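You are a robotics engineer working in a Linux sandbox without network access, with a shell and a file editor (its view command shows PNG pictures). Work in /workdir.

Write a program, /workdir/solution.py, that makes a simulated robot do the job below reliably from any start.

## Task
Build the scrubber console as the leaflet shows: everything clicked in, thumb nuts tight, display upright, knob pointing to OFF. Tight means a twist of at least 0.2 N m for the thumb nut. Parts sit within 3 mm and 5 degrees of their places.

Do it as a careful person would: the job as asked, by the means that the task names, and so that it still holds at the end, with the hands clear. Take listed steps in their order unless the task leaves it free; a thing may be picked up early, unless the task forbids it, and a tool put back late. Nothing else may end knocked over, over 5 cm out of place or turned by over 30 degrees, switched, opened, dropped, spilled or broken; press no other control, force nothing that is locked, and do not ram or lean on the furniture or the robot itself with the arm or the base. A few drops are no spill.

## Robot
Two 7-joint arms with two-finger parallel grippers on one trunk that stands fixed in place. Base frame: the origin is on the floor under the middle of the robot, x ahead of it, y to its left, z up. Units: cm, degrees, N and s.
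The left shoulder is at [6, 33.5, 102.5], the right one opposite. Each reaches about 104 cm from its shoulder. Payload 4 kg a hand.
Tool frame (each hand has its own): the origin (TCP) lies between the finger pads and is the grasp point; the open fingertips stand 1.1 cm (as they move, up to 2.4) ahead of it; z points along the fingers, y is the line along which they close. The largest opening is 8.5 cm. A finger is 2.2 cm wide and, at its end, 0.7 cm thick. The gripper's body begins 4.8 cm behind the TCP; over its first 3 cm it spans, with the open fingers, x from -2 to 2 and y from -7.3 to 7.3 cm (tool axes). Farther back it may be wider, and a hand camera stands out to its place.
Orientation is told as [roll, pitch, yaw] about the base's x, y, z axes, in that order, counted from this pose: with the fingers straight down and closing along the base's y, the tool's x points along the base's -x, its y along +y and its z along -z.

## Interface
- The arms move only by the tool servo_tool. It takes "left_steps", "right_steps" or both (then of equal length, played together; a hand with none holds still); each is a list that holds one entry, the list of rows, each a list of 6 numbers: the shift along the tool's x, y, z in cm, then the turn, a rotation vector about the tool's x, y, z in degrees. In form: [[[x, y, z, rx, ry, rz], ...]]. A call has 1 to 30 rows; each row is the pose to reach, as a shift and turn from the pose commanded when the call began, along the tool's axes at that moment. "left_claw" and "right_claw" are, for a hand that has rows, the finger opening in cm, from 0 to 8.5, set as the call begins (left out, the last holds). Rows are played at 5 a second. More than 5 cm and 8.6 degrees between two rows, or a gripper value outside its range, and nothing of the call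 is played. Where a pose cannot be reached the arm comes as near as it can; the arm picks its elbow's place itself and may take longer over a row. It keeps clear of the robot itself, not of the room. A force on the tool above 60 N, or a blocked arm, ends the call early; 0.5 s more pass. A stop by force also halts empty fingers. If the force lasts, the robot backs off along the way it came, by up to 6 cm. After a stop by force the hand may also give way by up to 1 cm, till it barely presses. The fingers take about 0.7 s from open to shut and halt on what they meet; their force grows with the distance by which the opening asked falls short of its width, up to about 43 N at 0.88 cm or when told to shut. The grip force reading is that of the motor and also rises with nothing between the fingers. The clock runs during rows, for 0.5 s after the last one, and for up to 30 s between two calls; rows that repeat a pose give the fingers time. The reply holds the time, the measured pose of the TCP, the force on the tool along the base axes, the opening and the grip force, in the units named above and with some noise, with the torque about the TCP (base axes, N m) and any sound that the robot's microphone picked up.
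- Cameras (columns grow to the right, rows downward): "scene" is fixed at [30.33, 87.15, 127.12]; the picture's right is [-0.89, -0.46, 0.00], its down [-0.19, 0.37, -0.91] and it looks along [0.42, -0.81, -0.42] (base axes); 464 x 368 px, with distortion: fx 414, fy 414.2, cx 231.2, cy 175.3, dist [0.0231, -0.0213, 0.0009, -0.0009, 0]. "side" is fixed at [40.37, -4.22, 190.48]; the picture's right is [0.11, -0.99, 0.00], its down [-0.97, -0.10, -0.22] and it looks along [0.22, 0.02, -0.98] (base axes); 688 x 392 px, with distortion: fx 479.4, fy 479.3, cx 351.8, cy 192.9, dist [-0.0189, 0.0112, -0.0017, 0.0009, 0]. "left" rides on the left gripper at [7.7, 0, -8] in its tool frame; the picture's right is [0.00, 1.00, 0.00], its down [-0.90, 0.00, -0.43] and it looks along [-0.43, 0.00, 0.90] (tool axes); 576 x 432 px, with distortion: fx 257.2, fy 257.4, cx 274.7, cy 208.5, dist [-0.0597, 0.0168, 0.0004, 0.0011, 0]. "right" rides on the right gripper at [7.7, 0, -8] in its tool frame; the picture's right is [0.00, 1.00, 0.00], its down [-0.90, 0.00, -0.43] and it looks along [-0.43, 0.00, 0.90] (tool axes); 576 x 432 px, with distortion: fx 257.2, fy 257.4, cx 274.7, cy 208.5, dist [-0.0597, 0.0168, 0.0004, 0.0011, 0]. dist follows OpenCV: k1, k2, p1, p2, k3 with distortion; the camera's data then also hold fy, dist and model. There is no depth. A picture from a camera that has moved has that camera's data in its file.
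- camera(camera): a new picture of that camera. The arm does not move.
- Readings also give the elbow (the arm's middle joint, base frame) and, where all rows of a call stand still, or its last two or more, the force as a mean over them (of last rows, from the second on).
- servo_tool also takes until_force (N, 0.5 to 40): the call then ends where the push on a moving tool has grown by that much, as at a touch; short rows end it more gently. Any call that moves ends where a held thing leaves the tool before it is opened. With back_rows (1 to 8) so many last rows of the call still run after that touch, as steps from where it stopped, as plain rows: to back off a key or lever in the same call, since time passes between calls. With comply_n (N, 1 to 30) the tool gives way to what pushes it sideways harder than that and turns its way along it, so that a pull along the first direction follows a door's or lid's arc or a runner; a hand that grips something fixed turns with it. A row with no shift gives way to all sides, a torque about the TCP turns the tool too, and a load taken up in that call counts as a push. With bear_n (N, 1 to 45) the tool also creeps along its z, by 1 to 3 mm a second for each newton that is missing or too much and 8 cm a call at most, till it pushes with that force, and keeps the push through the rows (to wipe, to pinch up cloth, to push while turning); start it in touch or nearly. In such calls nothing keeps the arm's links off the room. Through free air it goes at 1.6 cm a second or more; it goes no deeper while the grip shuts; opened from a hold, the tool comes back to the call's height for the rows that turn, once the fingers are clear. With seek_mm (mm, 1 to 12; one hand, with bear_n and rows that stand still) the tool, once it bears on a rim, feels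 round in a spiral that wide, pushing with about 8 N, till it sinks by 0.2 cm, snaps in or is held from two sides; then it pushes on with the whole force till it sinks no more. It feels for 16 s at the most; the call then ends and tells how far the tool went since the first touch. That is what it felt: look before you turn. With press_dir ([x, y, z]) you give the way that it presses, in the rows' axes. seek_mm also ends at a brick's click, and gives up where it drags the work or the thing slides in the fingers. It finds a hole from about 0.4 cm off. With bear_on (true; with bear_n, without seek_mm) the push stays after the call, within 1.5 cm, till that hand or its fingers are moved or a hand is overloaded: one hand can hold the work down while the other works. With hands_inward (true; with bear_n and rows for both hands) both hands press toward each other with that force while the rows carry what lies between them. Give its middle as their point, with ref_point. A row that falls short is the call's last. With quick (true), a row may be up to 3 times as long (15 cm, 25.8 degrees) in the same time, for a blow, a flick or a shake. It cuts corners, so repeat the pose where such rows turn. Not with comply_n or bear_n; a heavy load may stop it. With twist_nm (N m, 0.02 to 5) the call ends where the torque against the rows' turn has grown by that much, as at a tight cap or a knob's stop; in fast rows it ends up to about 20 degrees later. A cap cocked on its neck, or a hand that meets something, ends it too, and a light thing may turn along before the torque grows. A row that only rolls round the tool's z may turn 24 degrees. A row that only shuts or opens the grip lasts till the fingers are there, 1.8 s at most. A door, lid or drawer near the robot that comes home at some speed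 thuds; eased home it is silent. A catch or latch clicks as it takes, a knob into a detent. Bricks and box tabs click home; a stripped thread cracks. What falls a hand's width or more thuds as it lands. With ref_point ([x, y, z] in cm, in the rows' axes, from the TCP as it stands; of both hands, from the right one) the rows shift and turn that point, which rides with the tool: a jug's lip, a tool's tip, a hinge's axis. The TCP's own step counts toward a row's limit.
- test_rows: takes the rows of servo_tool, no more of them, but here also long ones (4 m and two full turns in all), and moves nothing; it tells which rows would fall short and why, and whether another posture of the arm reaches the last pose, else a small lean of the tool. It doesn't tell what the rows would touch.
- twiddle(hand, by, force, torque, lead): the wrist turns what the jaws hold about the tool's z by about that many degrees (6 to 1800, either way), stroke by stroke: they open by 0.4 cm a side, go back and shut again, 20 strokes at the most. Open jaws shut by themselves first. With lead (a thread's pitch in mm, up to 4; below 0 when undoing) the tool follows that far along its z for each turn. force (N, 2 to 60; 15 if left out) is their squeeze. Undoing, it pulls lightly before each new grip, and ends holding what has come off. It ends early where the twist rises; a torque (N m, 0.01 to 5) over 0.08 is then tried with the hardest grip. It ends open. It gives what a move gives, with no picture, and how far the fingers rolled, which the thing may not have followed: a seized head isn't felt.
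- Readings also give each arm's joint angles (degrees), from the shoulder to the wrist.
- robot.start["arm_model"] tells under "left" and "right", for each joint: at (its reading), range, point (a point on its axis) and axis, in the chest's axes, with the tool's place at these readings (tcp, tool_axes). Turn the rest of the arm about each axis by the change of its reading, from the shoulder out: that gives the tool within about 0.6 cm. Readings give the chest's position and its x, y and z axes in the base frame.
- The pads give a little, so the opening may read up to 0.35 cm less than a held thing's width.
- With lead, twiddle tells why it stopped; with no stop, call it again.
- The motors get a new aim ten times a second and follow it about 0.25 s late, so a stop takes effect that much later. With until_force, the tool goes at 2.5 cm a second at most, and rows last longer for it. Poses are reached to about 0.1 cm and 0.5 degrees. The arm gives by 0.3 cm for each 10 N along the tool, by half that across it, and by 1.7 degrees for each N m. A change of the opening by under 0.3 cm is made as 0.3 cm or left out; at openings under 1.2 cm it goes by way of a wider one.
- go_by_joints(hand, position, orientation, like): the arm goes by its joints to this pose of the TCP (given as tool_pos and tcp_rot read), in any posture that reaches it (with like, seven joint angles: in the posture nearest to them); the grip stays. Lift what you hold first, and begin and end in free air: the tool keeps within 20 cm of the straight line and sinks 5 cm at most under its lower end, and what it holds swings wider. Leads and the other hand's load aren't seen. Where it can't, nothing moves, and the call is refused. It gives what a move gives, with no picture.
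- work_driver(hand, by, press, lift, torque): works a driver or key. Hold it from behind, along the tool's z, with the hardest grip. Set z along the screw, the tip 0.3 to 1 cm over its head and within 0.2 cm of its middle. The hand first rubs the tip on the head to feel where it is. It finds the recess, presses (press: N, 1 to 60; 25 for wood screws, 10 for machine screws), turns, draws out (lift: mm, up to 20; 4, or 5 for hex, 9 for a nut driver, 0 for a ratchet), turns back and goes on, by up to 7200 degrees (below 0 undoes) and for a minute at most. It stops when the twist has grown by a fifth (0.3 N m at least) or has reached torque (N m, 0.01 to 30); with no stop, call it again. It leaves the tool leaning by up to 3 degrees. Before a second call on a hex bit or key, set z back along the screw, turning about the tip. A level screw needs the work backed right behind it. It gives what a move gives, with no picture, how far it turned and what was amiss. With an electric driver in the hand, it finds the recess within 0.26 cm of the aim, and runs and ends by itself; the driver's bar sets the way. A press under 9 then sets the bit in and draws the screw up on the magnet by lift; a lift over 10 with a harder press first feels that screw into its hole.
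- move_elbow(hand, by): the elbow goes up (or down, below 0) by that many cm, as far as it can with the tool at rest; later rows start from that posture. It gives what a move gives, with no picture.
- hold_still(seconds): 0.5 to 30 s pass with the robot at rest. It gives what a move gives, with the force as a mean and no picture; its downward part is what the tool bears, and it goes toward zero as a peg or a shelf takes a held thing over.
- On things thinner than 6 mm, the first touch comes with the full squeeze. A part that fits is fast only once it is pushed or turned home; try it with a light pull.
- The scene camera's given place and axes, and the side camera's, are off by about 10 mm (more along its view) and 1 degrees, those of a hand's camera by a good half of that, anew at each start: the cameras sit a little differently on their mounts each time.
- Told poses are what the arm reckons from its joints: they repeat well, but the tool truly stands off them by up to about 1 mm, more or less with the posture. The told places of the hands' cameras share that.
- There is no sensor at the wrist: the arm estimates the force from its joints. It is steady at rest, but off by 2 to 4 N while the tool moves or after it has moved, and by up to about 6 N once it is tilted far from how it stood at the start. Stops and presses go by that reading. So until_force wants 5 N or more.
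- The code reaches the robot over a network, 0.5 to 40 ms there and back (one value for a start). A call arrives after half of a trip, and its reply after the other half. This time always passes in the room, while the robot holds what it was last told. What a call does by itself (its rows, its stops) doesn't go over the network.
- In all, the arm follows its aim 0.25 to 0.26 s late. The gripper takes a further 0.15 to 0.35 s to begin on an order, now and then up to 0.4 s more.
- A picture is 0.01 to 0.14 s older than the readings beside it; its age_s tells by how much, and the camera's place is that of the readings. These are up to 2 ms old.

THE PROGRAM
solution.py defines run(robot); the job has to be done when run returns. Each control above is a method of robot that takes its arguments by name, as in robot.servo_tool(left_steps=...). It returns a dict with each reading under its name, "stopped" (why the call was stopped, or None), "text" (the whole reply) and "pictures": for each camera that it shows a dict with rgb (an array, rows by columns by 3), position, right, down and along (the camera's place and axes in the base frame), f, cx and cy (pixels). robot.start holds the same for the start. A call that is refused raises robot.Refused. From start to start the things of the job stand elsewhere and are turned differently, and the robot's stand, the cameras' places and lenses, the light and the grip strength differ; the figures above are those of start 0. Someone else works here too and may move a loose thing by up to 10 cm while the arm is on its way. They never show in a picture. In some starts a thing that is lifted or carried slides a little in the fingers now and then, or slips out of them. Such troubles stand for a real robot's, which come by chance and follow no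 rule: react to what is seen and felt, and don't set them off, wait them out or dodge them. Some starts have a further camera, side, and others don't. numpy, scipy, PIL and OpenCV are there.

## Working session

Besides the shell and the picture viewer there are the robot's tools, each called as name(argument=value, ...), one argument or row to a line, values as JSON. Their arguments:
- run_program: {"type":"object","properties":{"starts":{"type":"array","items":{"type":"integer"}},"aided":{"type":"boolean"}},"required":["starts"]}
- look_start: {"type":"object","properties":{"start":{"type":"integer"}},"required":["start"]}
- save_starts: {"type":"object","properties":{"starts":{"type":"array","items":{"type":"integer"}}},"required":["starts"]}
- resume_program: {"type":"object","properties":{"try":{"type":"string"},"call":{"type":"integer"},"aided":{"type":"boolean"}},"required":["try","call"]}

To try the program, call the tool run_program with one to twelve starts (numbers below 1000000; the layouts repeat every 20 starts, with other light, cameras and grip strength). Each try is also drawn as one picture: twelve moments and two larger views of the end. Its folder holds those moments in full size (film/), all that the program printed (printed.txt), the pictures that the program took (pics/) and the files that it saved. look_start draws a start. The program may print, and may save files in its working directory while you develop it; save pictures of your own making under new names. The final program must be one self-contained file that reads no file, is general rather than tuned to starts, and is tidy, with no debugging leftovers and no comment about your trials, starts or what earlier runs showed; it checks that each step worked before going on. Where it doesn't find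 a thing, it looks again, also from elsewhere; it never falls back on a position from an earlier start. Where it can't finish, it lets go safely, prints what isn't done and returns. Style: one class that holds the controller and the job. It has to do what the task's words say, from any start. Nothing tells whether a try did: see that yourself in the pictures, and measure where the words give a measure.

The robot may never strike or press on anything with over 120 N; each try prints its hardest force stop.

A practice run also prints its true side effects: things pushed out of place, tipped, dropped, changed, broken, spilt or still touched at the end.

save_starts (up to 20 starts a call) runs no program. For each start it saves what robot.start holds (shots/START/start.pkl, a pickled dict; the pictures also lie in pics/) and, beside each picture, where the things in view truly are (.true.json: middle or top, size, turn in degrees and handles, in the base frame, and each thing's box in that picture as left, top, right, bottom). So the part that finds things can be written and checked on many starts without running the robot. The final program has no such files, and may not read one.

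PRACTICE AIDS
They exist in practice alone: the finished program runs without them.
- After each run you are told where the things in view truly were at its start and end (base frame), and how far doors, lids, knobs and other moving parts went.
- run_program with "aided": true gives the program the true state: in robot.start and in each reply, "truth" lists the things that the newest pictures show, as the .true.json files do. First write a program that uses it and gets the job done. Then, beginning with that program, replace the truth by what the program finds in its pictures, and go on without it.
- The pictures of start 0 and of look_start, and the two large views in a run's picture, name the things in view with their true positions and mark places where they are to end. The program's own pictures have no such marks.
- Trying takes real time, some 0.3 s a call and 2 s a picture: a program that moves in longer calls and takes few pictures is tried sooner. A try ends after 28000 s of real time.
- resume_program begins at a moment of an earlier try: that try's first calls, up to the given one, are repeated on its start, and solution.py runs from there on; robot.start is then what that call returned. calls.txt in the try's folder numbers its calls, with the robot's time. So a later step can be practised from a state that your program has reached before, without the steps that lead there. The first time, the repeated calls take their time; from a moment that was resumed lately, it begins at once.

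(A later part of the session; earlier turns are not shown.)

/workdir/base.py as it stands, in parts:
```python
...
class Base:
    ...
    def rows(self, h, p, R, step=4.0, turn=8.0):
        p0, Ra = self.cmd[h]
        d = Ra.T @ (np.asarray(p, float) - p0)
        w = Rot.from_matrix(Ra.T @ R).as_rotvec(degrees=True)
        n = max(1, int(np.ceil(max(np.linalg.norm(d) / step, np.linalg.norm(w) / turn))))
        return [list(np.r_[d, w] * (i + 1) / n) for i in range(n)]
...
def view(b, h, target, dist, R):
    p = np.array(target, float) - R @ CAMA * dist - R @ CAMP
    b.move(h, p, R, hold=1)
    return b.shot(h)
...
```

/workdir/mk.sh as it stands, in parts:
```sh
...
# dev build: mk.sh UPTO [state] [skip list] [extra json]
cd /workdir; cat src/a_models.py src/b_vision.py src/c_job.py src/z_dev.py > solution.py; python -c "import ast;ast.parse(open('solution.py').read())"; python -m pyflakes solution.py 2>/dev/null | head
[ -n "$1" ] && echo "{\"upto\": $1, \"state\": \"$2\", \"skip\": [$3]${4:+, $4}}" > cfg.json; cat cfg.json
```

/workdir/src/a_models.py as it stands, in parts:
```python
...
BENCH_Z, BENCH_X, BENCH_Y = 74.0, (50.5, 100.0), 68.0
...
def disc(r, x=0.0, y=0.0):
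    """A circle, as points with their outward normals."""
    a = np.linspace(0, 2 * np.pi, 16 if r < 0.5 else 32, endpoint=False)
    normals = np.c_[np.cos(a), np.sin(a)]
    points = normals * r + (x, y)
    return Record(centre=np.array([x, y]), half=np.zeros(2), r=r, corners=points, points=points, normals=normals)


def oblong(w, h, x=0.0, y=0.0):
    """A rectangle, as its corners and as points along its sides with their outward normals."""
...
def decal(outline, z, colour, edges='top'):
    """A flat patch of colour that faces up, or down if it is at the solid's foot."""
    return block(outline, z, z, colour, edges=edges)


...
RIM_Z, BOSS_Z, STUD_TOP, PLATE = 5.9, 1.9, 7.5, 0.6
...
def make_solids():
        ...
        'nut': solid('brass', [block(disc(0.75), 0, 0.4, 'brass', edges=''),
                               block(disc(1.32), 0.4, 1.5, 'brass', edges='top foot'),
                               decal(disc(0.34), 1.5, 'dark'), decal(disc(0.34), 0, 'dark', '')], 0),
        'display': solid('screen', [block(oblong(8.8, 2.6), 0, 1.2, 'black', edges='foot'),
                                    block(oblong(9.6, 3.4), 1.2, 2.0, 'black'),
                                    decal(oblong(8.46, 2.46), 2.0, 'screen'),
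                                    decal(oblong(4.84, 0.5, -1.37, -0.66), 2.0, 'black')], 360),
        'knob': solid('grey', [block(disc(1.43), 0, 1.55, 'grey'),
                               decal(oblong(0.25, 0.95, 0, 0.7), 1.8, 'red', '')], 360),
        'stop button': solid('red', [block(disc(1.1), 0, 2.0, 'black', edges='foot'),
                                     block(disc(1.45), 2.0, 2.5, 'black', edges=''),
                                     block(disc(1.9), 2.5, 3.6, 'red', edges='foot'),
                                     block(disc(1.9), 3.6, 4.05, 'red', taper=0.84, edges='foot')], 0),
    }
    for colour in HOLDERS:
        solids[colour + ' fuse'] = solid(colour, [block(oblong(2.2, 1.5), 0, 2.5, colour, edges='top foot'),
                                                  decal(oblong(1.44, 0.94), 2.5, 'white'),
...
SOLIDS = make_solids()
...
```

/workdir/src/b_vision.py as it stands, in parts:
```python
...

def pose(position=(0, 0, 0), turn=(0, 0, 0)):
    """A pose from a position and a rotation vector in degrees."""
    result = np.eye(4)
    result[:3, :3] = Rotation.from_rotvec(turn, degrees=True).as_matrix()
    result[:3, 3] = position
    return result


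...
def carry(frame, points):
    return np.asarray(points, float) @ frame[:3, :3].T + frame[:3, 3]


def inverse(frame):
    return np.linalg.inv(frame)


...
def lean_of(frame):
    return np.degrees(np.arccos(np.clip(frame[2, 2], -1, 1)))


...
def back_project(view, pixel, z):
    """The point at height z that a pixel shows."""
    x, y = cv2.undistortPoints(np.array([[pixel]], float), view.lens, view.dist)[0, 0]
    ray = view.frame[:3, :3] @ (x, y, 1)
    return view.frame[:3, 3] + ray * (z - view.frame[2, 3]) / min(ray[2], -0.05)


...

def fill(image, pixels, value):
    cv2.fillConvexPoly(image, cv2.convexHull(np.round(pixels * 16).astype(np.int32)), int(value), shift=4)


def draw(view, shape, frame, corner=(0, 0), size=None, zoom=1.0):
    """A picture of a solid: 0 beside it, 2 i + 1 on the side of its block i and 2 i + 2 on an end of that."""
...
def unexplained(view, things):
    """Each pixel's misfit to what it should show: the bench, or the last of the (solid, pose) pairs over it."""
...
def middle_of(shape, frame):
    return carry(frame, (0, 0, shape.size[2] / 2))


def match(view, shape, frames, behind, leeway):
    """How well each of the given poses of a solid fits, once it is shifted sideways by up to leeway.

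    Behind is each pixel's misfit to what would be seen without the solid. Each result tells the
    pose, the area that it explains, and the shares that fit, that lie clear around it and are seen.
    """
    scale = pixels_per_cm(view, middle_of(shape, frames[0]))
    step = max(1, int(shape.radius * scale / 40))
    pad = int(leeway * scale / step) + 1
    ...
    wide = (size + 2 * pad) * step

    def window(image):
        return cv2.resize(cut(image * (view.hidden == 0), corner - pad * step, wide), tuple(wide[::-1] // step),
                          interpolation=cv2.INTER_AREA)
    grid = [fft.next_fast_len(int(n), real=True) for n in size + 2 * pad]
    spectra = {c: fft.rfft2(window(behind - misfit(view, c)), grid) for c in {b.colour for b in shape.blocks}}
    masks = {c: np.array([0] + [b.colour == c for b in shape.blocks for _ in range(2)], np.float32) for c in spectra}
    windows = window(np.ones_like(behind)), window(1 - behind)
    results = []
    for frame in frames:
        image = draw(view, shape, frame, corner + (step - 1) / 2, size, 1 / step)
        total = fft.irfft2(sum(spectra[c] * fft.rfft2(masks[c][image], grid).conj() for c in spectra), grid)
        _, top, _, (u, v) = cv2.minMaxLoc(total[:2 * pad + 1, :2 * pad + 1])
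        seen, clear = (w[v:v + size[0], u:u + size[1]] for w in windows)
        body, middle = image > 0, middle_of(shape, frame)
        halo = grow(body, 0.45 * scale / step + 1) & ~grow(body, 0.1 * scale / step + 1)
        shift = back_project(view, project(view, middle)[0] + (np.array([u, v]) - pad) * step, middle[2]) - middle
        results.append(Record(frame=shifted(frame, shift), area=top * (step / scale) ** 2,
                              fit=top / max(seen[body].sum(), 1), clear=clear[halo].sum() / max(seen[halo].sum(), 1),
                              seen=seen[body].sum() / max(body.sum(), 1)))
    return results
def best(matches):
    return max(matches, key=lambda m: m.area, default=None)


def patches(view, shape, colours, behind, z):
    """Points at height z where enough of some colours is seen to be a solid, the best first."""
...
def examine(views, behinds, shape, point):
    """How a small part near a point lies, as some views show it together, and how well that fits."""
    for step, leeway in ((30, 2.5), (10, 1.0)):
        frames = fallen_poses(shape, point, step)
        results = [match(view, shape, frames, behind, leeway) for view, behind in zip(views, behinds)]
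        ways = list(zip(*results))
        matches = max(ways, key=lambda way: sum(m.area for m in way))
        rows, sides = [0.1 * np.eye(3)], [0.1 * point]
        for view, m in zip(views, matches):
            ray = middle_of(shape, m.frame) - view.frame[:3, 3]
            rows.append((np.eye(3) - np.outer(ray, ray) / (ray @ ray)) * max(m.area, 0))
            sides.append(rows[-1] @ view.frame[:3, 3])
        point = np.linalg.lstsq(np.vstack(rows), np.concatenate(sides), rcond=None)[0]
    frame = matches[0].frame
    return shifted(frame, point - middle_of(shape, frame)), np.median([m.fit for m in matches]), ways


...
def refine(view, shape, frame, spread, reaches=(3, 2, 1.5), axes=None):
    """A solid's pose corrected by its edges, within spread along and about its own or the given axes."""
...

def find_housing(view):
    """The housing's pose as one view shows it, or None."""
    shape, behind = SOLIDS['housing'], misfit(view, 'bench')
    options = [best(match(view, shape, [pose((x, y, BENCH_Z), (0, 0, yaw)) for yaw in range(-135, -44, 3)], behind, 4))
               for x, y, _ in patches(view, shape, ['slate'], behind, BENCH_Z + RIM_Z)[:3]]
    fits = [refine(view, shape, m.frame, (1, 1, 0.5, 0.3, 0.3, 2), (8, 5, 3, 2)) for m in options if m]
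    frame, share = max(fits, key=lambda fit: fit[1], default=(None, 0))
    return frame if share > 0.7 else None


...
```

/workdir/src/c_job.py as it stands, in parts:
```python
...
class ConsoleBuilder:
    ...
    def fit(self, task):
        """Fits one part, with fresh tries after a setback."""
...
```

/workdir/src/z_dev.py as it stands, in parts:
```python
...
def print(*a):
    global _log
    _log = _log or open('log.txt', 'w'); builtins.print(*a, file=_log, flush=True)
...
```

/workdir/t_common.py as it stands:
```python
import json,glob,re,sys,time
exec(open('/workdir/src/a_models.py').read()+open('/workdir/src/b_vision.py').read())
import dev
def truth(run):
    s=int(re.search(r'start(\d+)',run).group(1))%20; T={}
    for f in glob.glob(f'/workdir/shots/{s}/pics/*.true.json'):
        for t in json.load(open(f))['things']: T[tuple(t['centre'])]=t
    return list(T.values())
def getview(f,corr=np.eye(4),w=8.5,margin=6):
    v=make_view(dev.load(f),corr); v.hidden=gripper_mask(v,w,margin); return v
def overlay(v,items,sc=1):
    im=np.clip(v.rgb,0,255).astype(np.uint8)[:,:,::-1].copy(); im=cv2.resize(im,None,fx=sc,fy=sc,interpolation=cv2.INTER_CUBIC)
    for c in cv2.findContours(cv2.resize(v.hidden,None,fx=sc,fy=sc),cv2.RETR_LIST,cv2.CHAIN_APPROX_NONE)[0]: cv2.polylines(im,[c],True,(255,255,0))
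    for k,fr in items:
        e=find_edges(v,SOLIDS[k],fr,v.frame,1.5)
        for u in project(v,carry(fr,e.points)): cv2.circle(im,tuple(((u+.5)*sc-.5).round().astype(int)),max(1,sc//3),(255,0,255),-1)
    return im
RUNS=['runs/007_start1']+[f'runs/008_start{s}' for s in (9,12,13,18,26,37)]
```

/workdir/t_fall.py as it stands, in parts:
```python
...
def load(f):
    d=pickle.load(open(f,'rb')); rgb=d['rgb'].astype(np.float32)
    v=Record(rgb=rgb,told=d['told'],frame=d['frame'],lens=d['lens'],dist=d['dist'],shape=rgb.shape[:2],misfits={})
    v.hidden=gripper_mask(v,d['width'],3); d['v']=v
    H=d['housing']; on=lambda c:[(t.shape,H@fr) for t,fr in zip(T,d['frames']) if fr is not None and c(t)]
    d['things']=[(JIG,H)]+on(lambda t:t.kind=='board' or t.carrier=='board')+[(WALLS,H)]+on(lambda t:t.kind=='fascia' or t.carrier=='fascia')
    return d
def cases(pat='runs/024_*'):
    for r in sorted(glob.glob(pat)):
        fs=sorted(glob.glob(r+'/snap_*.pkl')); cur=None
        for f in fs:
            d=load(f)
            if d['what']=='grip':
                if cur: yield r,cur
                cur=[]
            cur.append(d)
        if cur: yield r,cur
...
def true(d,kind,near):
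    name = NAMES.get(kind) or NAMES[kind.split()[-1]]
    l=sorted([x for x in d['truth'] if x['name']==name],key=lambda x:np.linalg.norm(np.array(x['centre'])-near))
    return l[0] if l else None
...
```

View /workdir/v/nuts.png

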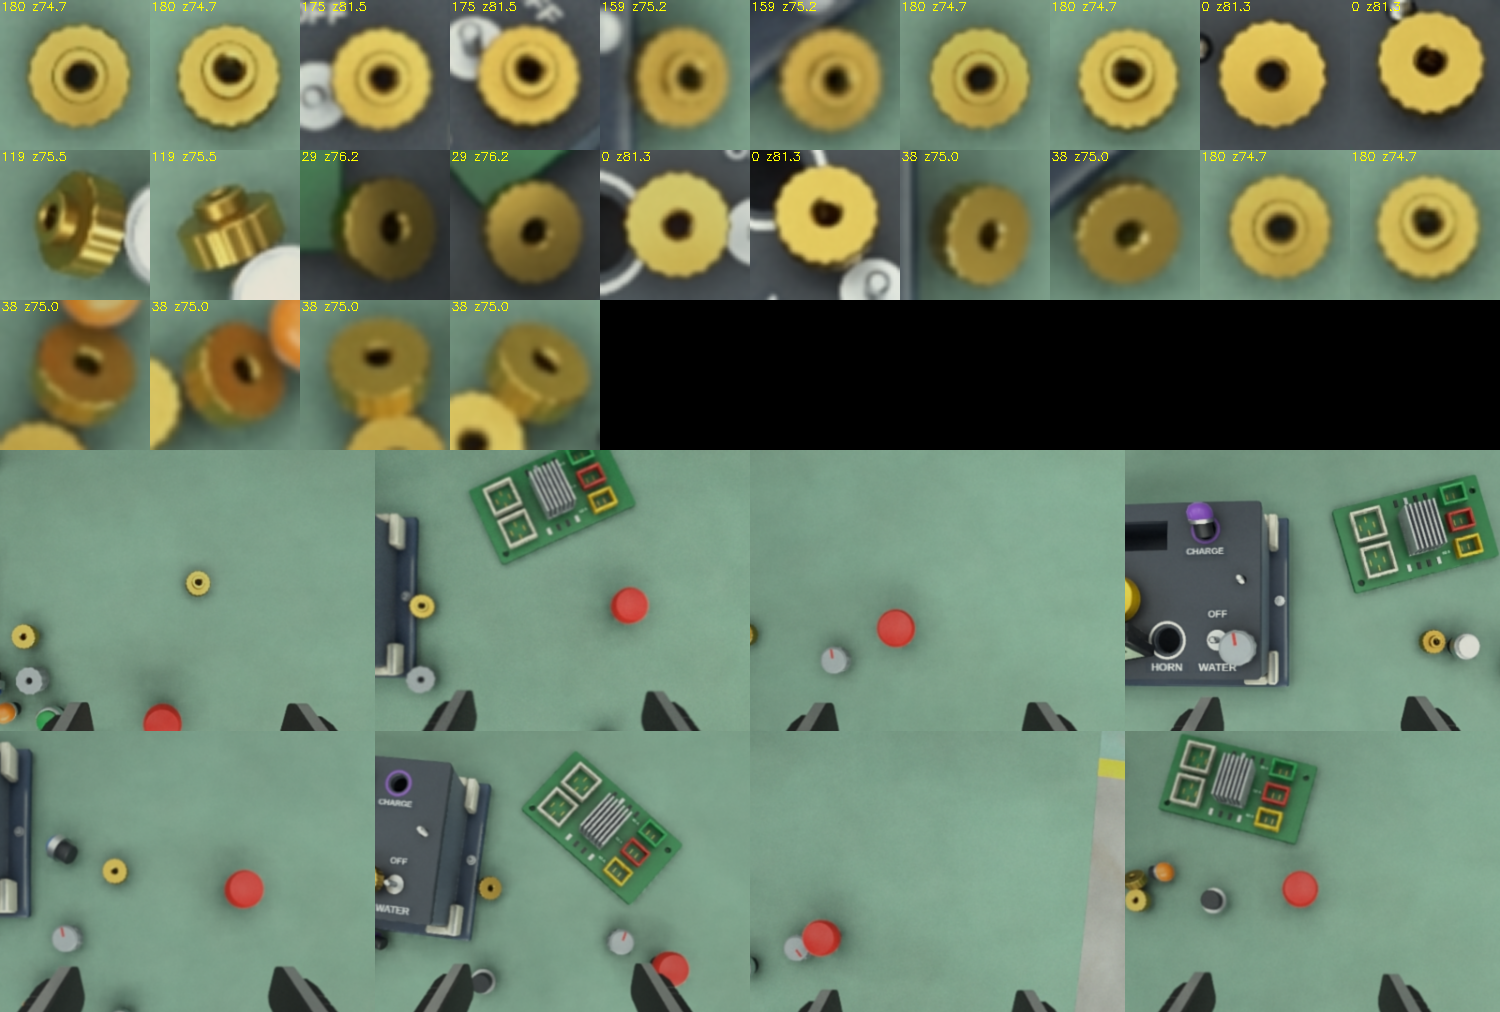

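```bash
cd /workdir && python - <<'E'
p='src/a_models.py'; s=open(p).read()
s=s.replace("""                               decal(oblong(0.25, 0.95, 0, 0.7), 1.8, 'red', '')], 360),""","""                               decal(oblong(0.25, 0.95, 0, 0.7), 1.8, 'red', ''), decal(disc(0.4), 0, 'dark', '')], 360),""")
open(p,'w').write(s)
p='src/b_vision.py'; s=open(p).read()
s=s.replace("def match(view, shape, frames, behind, leeway):","def match(view, shape, frames, behind, leeway, edge_weight=0):")
s=s.replace("""    windows = window(np.ones_like(behind)), window(1 - behind)
""","""    windows = window(np.ones_like(behind)), window(1 - behind)
    edges = fft.rfft2(window(edge_weight * scale / step * (sharpness(view) - P['c'])), grid) if edge_weight else None
""")
s=s.replace("""        total = fft.irfft2(sum(spectra[c] * fft.rfft2(masks[c][image], grid).conj() for c in spectra), grid)
""","""        total = sum(spectra[c] * fft.rfft2(masks[c][image], grid).conj() for c in spectra)
        if edge_weight:
            lines = cv2.morphologyEx(image, cv2.MORPH_GRADIENT, cv2.getStructuringElement(cv2.MORPH_CROSS, (3, 3))) > 0
            total += edges * fft.rfft2(lines.astype(np.float32), grid).conj()
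        total = fft.irfft2(total, grid)
""")
s=s.replace("def fill(image",'''P = dict(c=0.5, g=0.06, w=0.15)


def sharpness(view):
    """How much of an edge each pixel lies on, from 0 to 1."""
    if 'edges' not in view.misfits:
        slopes = np.dstack([cv2.Scharr(view.rgb, -1, *way) / 32 for way in ((1, 0), (0, 1))])
        slope = np.linalg.norm(slopes, axis=2) / (np.linalg.norm(view.rgb, axis=2) + 40)
        view.misfits['edges'] = np.tanh(cv2.GaussianBlur(slope, (0, 0), 0.5) / P['g'])
    return view.misfits['edges']


def fill(image''')
s=s.replace("results = [match(view, shape, frames, behind, leeway) for view","results = [match(view, shape, frames, behind, leeway, P['w']) for view")
open(p,'w').write(s)
E
cat > t_fall2.py <<'E'
import sys
exec(open('/workdir/t_fall.py').read().split("if __name__")[0])
import os
def gather():
  out=[]
  for r,c in cases():
    kind=c[0]['kind']; sh=SOLIDS[kind]
    if len(c)<4 or sh.radius>6: continue
    ds=c[1:]; ts=[true(d,kind,np.array(ds[-1]['at'][0])) for d in ds]; t=ts[-1]
    if t is None: continue
    keep=[d for d,q in zip(ds,ts) if q and np.linalg.norm(np.array(q['centre'])-t['centre'])<0.15]
    if len(keep)<2 or t['centre'][0]>90: continue
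    for d in keep:
        d['things']=[x for x in d['things'] if x[0] is not SOLIDS['fascia' if int(r.split('start')[-1])%2 else 'board']]
        d['v'].behind=unexplained(d['v'],d['things']); d['rgb']=None
    out.append((r[14:],kind,t,[d['v'] for d in keep]))
  return out
C=[c for c in gather() if re.search(sys.argv[1],c[1])]
for par in eval(sys.argv[2]):
    P.update(par); rows=[]; n=0; es=[]
    for r,kind,t,V in C:
        for v in V: v.misfits.pop('edges',None)
        sh=SOLIDS[kind]; fr,fit,ways=examine(V,[v.behind for v in V],sh,np.array(t['centre'])+(0.3,-0.3,0.4))
        by={}
        for w in ways: k=round(lean_of(w[0].frame)); by[k]=max(by.get(k,-9),sum(m.area for m in w))
        top=sorted(by.items(),key=lambda a:-a[1]); err=middle_of(sh,fr)-t['centre']
        bad=abs(lean_of(fr)-t['tilt'])>25 or np.linalg.norm(err[:2])>0.4; n+=bad
        if not bad: es.append(err)
        if bad or len(sys.argv)>3: rows.append(f"  {r} {kind} z{t['centre'][2]} {t['tilt']}->{lean_of(fr):.0f} ({top[1][0]}:{top[1][1]/top[0][1]:.2f}) e{np.linalg.norm(err):.1f} f{fit:.2f}"+(' BAD' if bad else ''))
    print(par,'bad',n,'of',len(C),'mean',np.mean(es,0),'sd',np.std(es,0)); print('\n'.join(rows))
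E
time python t_fall2.py 'nut' '[dict(c=.5,g=.06,w=.15),dict(c=.4,g=.03,w=.3),dict(c=.6,g=.03,w=.3)]' v
```

```text
{'c': 0.5, 'g': 0.06, 'w': 0.15} bad 4 of 12 mean [0.03 0.01 0.14] sd [0.05 0.06 0.13]
  15 nut z74.7 180->180 (0:0.93) e0.1 f0.98
  2 nut z81.5 175->180 (0:0.96) e0.1 f0.98
  2 nut z75.2 159->36 (125:1.00) e0.2 f0.86 BAD
  3 nut z74.7 180->180 (0:0.96) e0.2 f0.95
  4 nut z81.3 0->0 (36:0.91) e0.2 f1.02
  4 nut z75.5 119->125 (180:0.95) e0.1 f0.61
  5 nut z76.2 29->0 (36:0.99) e0.7 f0.78 BAD
  6 nut z81.3 0->0 (36:0.95) e0.4 f0.88
  6 nut z75.0 38->36 (125:0.96) e0.3 f0.73
  7 nut z74.7 180->180 (0:0.96) e0.1 f0.99
  8 nut z75.0 38->0 (36:0.92) e2.6 f0.90 BAD
  8 nut z75.0 38->0 (36:0.93) e2.3 f0.94 BAD
{'c': 0.4, 'g': 0.03, 'w': 0.3} bad 5 of 12 mean [ 0.05 -0.01  0.14] sd [0.05 0.07 0.14]
  15 nut z74.7 180->180 (125:0.95) e0.1 f1.53
  2 nut z81.5 175->180 (125:0.96) e0.3 f1.54
  2 nut z75.2 159->125 (180:0.97) e0.3 f1.56 BAD
  3 nut z74.7 180->180 (125:0.99) e0.2 f1.48
  4 nut z81.3 0->0 (36:0.94) e0.2 f1.40
  4 nut z75.5 119->125 (180:0.95) e0.2 f1.28
  5 nut z76.2 29->125 (180:0.97) e0.3 f1.38 BAD
  6 nut z81.3 0->0 (36:1.00) e0.4 f1.26
  6 nut z75.0 38->125 (36:0.97) e0.4 f1.33 BAD
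  7 nut z74.7 180->180 (125:0.94) e0.1 f1.56
  8 nut z75.0 38->125 (0:0.98) e2.5 f1.47 BAD
  8 nut z75.0 38->125 (0:1.00) e2.0 f1.34 BAD
{'c': 0.6, 'g': 0.03, 'w': 0.3} bad 4 of 12 mean [0.03 0.   0.16] sd [0.06 0.07 0.14]
  15 nut z74.7 180->180 (125:0.92) e0.1 f1.23
  2 nut z81.5 175->180 (125:0.94) e0.3 f1.24
  2 nut z75.2 159->125 (36:0.97) e0.3 f1.20 BAD
  3 nut z74.7 180->180 (125:0.96) e0.2 f1.19
  4 nut z81.3 0->0 (36:0.91) e0.2 f1.17
  4 nut z75.5 119->125 (180:0.94) e0.2 f0.93
  5 nut z76.2 29->125 (180:0.98) e0.3 f1.05 BAD
  6 nut z81.3 0->0 (36:0.97) e0.4 f1.04
  6 nut z75.0 38->36 (125:0.96) e0.3 f0.96
  7 nut z74.7 180->180 (125:0.91) e0.1 f1.26
  8 nut z75.0 38->0 (36:0.94) e2.6 f1.10 BAD
  8 nut z75.0 38->0 (36:0.94) e2.3 f1.12 BAD
real	1m45.718s
user	1m26.002s
sys	0m19.753s
```

```bash
cd /workdir && export OMP_NUM_THREADS=1 OPENBLAS_NUM_THREADS=1; (python t_fall2.py 'relay|fuse' '[dict(c=.5,g=.05,w=.2)]' v > /tmp/a.txt &  python t_fall2.py 'lens|button|display' '[dict(c=.5,g=.05,w=.2)]' > /tmp/b.txt; wait); cat /tmp/a.txt /tmp/b.txt
```

```text
{'c': 0.5, 'g': 0.05, 'w': 0.2} bad 4 of 30 mean [-0.    0.08  0.12] sd [0.06 0.09 0.37]
  15 relay z76.6 90->90 (180:0.98) e1.3 f0.47 BAD
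  15 relay z77.9 26->0 (180:0.94) e0.5 f0.61 BAD
  15 yellow fuse z75.2 180->180 (90:0.90) e0.2 f0.97
  15 red fuse z75.2 180->180 (90:0.88) e0.1 f1.00
  15 green fuse z79.1 90->90 (180:0.77) e0.1 f1.12
  2 relay z75.3 0->0 (180:0.87) e0.1 f0.90
  2 yellow fuse z74.7 90->90 (180:0.74) e0.2 f1.10
  3 relay z75.4 90->90 (180:0.95) e0.1 f0.97
  3 yellow fuse z77.6 0->0 (180:0.59) e0.3 f1.26
  3 red fuse z74.7 90->90 (180:0.68) e0.2 f0.92
  3 green fuse z74.7 90->90 (180:0.78) e0.1 f0.95
  4 relay z81.9 0->90 (180:0.96) e2.1 f0.23 BAD
  4 yellow fuse z75.2 0->0 (180:0.59) e0.3 f1.13
  4 red fuse z75.2 0->0 (180:0.49) e0.3 f1.06
  5 relay z78.5 0->0 (180:0.89) e0.2 f1.09
  5 relay z76.6 90->90 (180:0.97) e1.8 f0.44
  5 yellow fuse z77.7 90->90 (180:0.71) e0.1 f0.84
  5 red fuse z75.2 111->90 (180:0.67) e0.5 f1.01
  5 green fuse z75.1 73->90 (180:0.67) e0.3 f1.04
  6 relay z75.3 0->0 (180:0.85) e0.3 f0.95
  6 yellow fuse z74.7 90->90 (180:0.66) e0.1 f0.78
  6 red fuse z74.7 90->90 (180:0.81) e0.2 f0.74
  7 relay z78.5 0->0 (180:0.90) e0.1 f1.04
  7 relay z77.1 129->180 (90:0.96) e1.6 f0.69 BAD
  7 yellow fuse z78.4 0->0 (180:0.60) e0.2 f1.14
  7 red fuse z75.2 0->0 (180:0.47) e0.2 f0.97
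  7 green fuse z75.1 90->90 (180:0.97) e0.2 f0.89
  8 relay z75.3 0->0 (180:0.89) e0.2 f1.01
  8 yellow fuse z75.2 0->0 (180:0.70) e0.1 f0.88
  8 red fuse z75.2 0->0 (180:0.53) e0.1 f1.01bash:  5136 Killed                     python t_fall2.py 'lens|button|display' '[dict(c=.5,g=.05,w=.2)]' > /tmp/b.txt
```

```bash
cd /workdir && python - <<'E'
p='src/b_vision.py'; s=open(p).read()
s=s.replace("def find_housing(",'''def recognise(view, shape, earlier, frame):
    """The pose of a printed plate, from the details that an earlier view showed of it in a known pose; or None."""
    flat = [2 * i + 2 for i, b in enumerate(shape.blocks) if b.z1 == PLATE]
    masks = np.isin(draw(earlier, shape, frame), flat) & (earlier.hidden == 0), view.hidden == 0
    sift = cv2.SIFT_create(contrastThreshold=0.02)
    (old, old_looks), (new, new_looks) = (
        sift.detectAndCompute(np.uint8(np.clip(v.rgb.mean(2), 0, 255)), np.uint8(mask)) for v, mask in zip((earlier, view), masks))
    if min(len(old), len(new)) < 12:
        return None
    pairs = [a for a, b in cv2.BFMatcher().knnMatch(old_looks, new_looks, 2) if a.distance < 0.8 * b.distance]
    if len(pairs) < 12:
        return None
    points = carry(inverse(frame), [back_project(earlier, old[p.queryIdx].pt, frame[2, 3] + PLATE) for p in pairs])
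    found, turn, shift, agreeing = cv2.solvePnPRansac(
        points, np.array([new[p.trainIdx].pt for p in pairs]), view.lens, view.dist, iterationsCount=1000,
        reprojectionError=2.5, flags=cv2.SOLVEPNP_SQPNP)
    if not found or len(agreeing) < 12:
        return None
    DEBUG[:] = len(old), len(pairs), len(agreeing)
    return view.frame @ pose(shift.ravel(), np.degrees(turn.ravel()))


DEBUG = []


def find_housing(''')
open(p,'w').write(s)
E
cat > t_big.py <<'E'
import sys
exec(open('/workdir/t_fall.py').read().split("if __name__")[0])
for r in sorted(glob.glob('runs/024_*')):
    fs=sorted(glob.glob(r+'/snap_*.pkl'))[-4:]; c=[load(f) for f in fs]
    kind=c[0]['kind']; sh=SOLIDS[kind]
    if c[0]['what']!='grip' or sh.radius<6: continue
    g=c[0]; pics=sorted(glob.glob(f"{r}/pics/*_{g['hand']}.png"))
    pf=[f for f in pics if np.allclose(json.load(open(f[:-3]+'json'))['position'],g['told'][:3,3],atol=.02)]
    ref=getview(pics[pics.index(pf[-1])-1],inverse(g['told'])@g['frame'],margin=3); F=g['tool']@g['hold']
    for d in c[1:]:
        t=true(d,kind,np.zeros(3)); t0=time.time(); DEBUG[:]=[]
        fr=recognise(d['v'],sh,ref,F)
        if fr is None: print(r[14:],kind,'none'); continue
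        f2,share=refine(d['v'],sh,fr,(.3,.3,.3,2,2,1),(4,3,2,1.5))
        mid=lambda f:carry(f,(0,0,1.0 if kind=='fascia' else 1.25))
        print(r[14:],kind,d['what'],t['tilt'],DEBUG,mid(fr)-t['centre'],f'{lean_of(fr):.1f}','|',mid(f2)-t['centre'],f'{lean_of(f2):.1f} {share:.2f} {time.time()-t0:.1f}s')
E
python t_big.py
```

```text
15 fascia far 22 [210, 49, 27] [ 0.06 -0.07 -0.02] 21.7 | [ 0.05 -0.06  0.01] 21.8 0.96 0.3s
15 fascia near 22 [210, 42, 24] [ 0.05 -0.08 -0.06] 21.8 | [ 0.04 -0.05 -0.  ] 21.8 0.98 0.3s
15 fascia near 22 [210, 76, 38] [-0.01 -0.01  0.08] 21.9 | [-0.01 -0.05  0.11] 21.6 0.98 0.3s
2 board none
2 board near 9 [61, 20, 12] [ 0.19 -0.05 -0.23] 8.2 | [ 0.06 -0.1   0.09] 9.3 0.97 0.2s
2 board none
3 fascia far 18 [188, 52, 29] [ 0.03  0.04 -0.06] 17.7 | [ 0.02  0.06 -0.02] 17.5 0.97 0.2s
3 fascia near 18 [188, 42, 25] [0.03 0.09 0.  ] 17.9 | [ 0.02  0.08 -0.01] 17.5 0.98 0.2s
3 fascia near 18 [188, 46, 21] [0.04 0.07 0.02] 17.9 | [0.03 0.05 0.04] 17.4 0.96 0.3s
4 board none
4 board none
4 board none
5 fascia far 22 [254, 90, 53] [0.08 0.09 0.04] 21.9 | [0.08 0.12 0.11] 22.2 0.97 0.2s
5 fascia near 22 [254, 67, 26] [ 0.1   0.11 -0.03] 22.1 | [0.09 0.12 0.08] 22.3 0.97 0.8s
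5 fascia near 22 [254, 68, 28] [ 0.1   0.15 -0.04] 22.2 | [0.06 0.15 0.07] 22.2 0.97 0.5s
7 fascia far 17 [276, 84, 42] [-0.08 -0.02  0.04] 16.8 | [-0.09  0.01  0.12] 17.1 0.98 0.3s
7 fascia near 17 [276, 42, 24] [-0.07  0.03  0.03] 17.0 | [-0.07  0.03  0.1 ] 17.0 0.98 0.3s
7 fascia near 17 [276, 62, 40] [-0.03  0.07 -0.02] 17.0 | [-0.04  0.06  0.07] 17.0 0.97 0.2s
8 board none
8 board none
8 board none
```

```bash
cd /workdir && python - <<'E'
p='src/b_vision.py'; s=open(p).read()
a=s.index("def recognise("); b=s.index("def find_housing(")
s=s[:a]+'''def find_plate(view, shape, behind):
    """The pose of the board or the fascia, which may lean on something after a fall; or None."""
    leans = [(0, 0, 0)] + [(20 * i, 20 * j, 0) for i, j in ((1, 0), (-1, 0), (0, 1), (0, -1))]
    options = []
    for z in (BENCH_Z + 1.5, BENCH_Z + 5):
        for point in patches(view, shape, [shape.colour], behind, z)[:2]:
            for lean in leans:
                frames = [pose(point, (0, 0, yaw)) @ pose(turn=lean) for yaw in range(-150, -29, 6)]
                options.append(best(match(view, shape, frames, behind, 0.4 * shape.radius)))
    fits = [refine(view, shape, m.frame, (1, 1, 2, 10, 10, 4), (12, 9, 6, 4, 3, 2, 1.5))
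            for m in sorted((m for m in options if m and m.seen > 0.6), key=lambda m: -m.area)[:10]]
    DEBUG[:] = [round(f[1], 2) for f in fits]
    frame, share = max(fits, key=lambda fit: fit[1], default=(None, 0))
    return frame if share > 0.65 else None


DEBUG = []


'''+s[b:]
open(p,'w').write(s)
E
cat > t_big.py <<'E'
import sys
exec(open('/workdir/t_fall.py').read().split("if __name__")[0])
for r in sorted(glob.glob('runs/024_*')):
    fs=sorted(glob.glob(r+'/snap_*.pkl'))[-4:]; c=[load(f) for f in fs]
    kind=c[0]['kind']; sh=SOLIDS[kind]
    if c[0]['what']!='grip' or sh.radius<6: continue
    for d in c[1:]:
        t=true(d,kind,np.zeros(3)); t0=time.time(); DEBUG[:]=[]
        fr=find_plate(d['v'],sh,unexplained(d['v'],[x for x in d['things'] if x[0] is not sh]))
        if fr is None: print(r[14:],kind,'none',np.array(DEBUG)); continue
        mid=lambda f:carry(f,(0,0,1.0 if kind=='fascia' else 1.25))
        print(r[14:],kind,d['what'],t['tilt'],np.array(DEBUG),mid(fr)-t['centre'],f'{lean_of(fr):.1f}',f'{time.time()-t0:.1f}s')
E
python t_big.py
```

```text
15 fascia far 22 [0.96 0.97 0.18 0.18 0.2  0.14 0.1  0.15 0.15 0.12] [ 0.05 -0.06  0.01] 21.8 2.7s
15 fascia near 22 [0.2  0.97 0.27 0.98 0.17 0.15 0.19 0.17 0.18 0.16] [ 0.04 -0.06 -0.  ] 21.8 2.0s
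15 fascia near 22 [0.97 0.98 0.14 0.18 0.21 0.1  0.98 0.15 0.16 0.23] [-0.01 -0.05  0.11] 21.7 2.1s
2 board far 9 [0.64 0.62 0.63 0.62 0.38 0.95 0.39 0.26 0.96 0.27] [ 0.07 -0.1   0.12] 9.3 2.5s
2 board near 9 [0.66 0.61 0.95 0.62 0.38 0.66 0.36 0.32 0.4  0.25] [ 0.06 -0.11  0.1 ] 9.4 2.2s
2 board near 9 [0.6  0.62 0.59 0.59 0.38 0.97 0.24 0.68 0.8  0.24] [ 0.06 -0.09  0.05] 9.2 2.2s
3 fascia far 18 [0.97 0.23 0.19 0.19 0.97 0.17 0.97 0.97 0.98 0.18] [ 0.02  0.06 -0.02] 17.5 2.2s
3 fascia near 18 [0.98 0.21 0.2  0.18 0.18 0.98 0.98 0.98 0.59 0.21] [ 0.02  0.08 -0.01] 17.5 2.5s
3 fascia near 18 [0.96 0.26 0.19 0.16 0.23 0.96 0.58 0.96 0.3 ] [0.03 0.05 0.04] 17.5 2.7s
4 board far 23 [0.97 0.5  0.59 0.6  0.41 0.97 0.69 0.69 0.22 0.7 ] [0.11 0.09 0.02] 23.7 1.9s
4 board near 23 [0.98 0.45 0.53 0.62 0.27 0.99 0.99 0.98 0.98 0.36] [0.08 0.1  0.07] 23.8 2.0s
4 board near 23 [0.98 0.58 0.43 0.56 0.38 0.98 0.63 0.26 0.48 0.22] [0.09 0.08 0.04] 23.4 1.9s
5 fascia far 22 [0.49 0.97 0.96 0.96 0.49 0.14 0.15 0.13 0.17 0.17] [0.08 0.12 0.11] 22.2 2.0s
5 fascia near 22 [0.97 0.17 0.97 0.3  0.16 0.14 0.13 0.16 0.16 0.13] [0.09 0.12 0.08] 22.3 1.9s
5 fascia near 22 [0.96 0.15 0.16 0.16 0.97 0.26 0.97 0.97 0.18 0.23] [0.06 0.15 0.07] 22.2 2.0s
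7 fascia far 17 [0.98 0.98 0.98 0.28 0.13 0.98 0.98 0.98 0.98 0.18] [-0.09  0.01  0.12] 17.1 1.9s
7 fascia near 17 [0.98 0.98 0.98 0.98 0.19 0.98 0.98 0.98 0.98 0.16] [-0.07  0.03  0.09] 17.0 2.0s
7 fascia near 17 [0.98 0.46 0.98 0.34 0.17 0.98 0.98 0.53 0.98] [-0.04  0.06  0.07] 17.0 2.0s
8 board far 9 [0.96 0.97 0.91 0.32 0.35 0.32 0.45 0.38 0.95] [ 0.01 -0.02 -0.02] 8.6 1.8s
8 board near 9 [0.63 0.65 0.64 0.63 0.31 0.97 0.97 0.97 0.49 0.97] [ 0.05 -0.03 -0.07] 8.7 1.9s
8 board near 9 [0.98 0.98 0.64 0.98 0.32 0.41 0.52 0.26 0.98 0.22] [ 0.01 -0.04 -0.07] 8.4 2.0s
```

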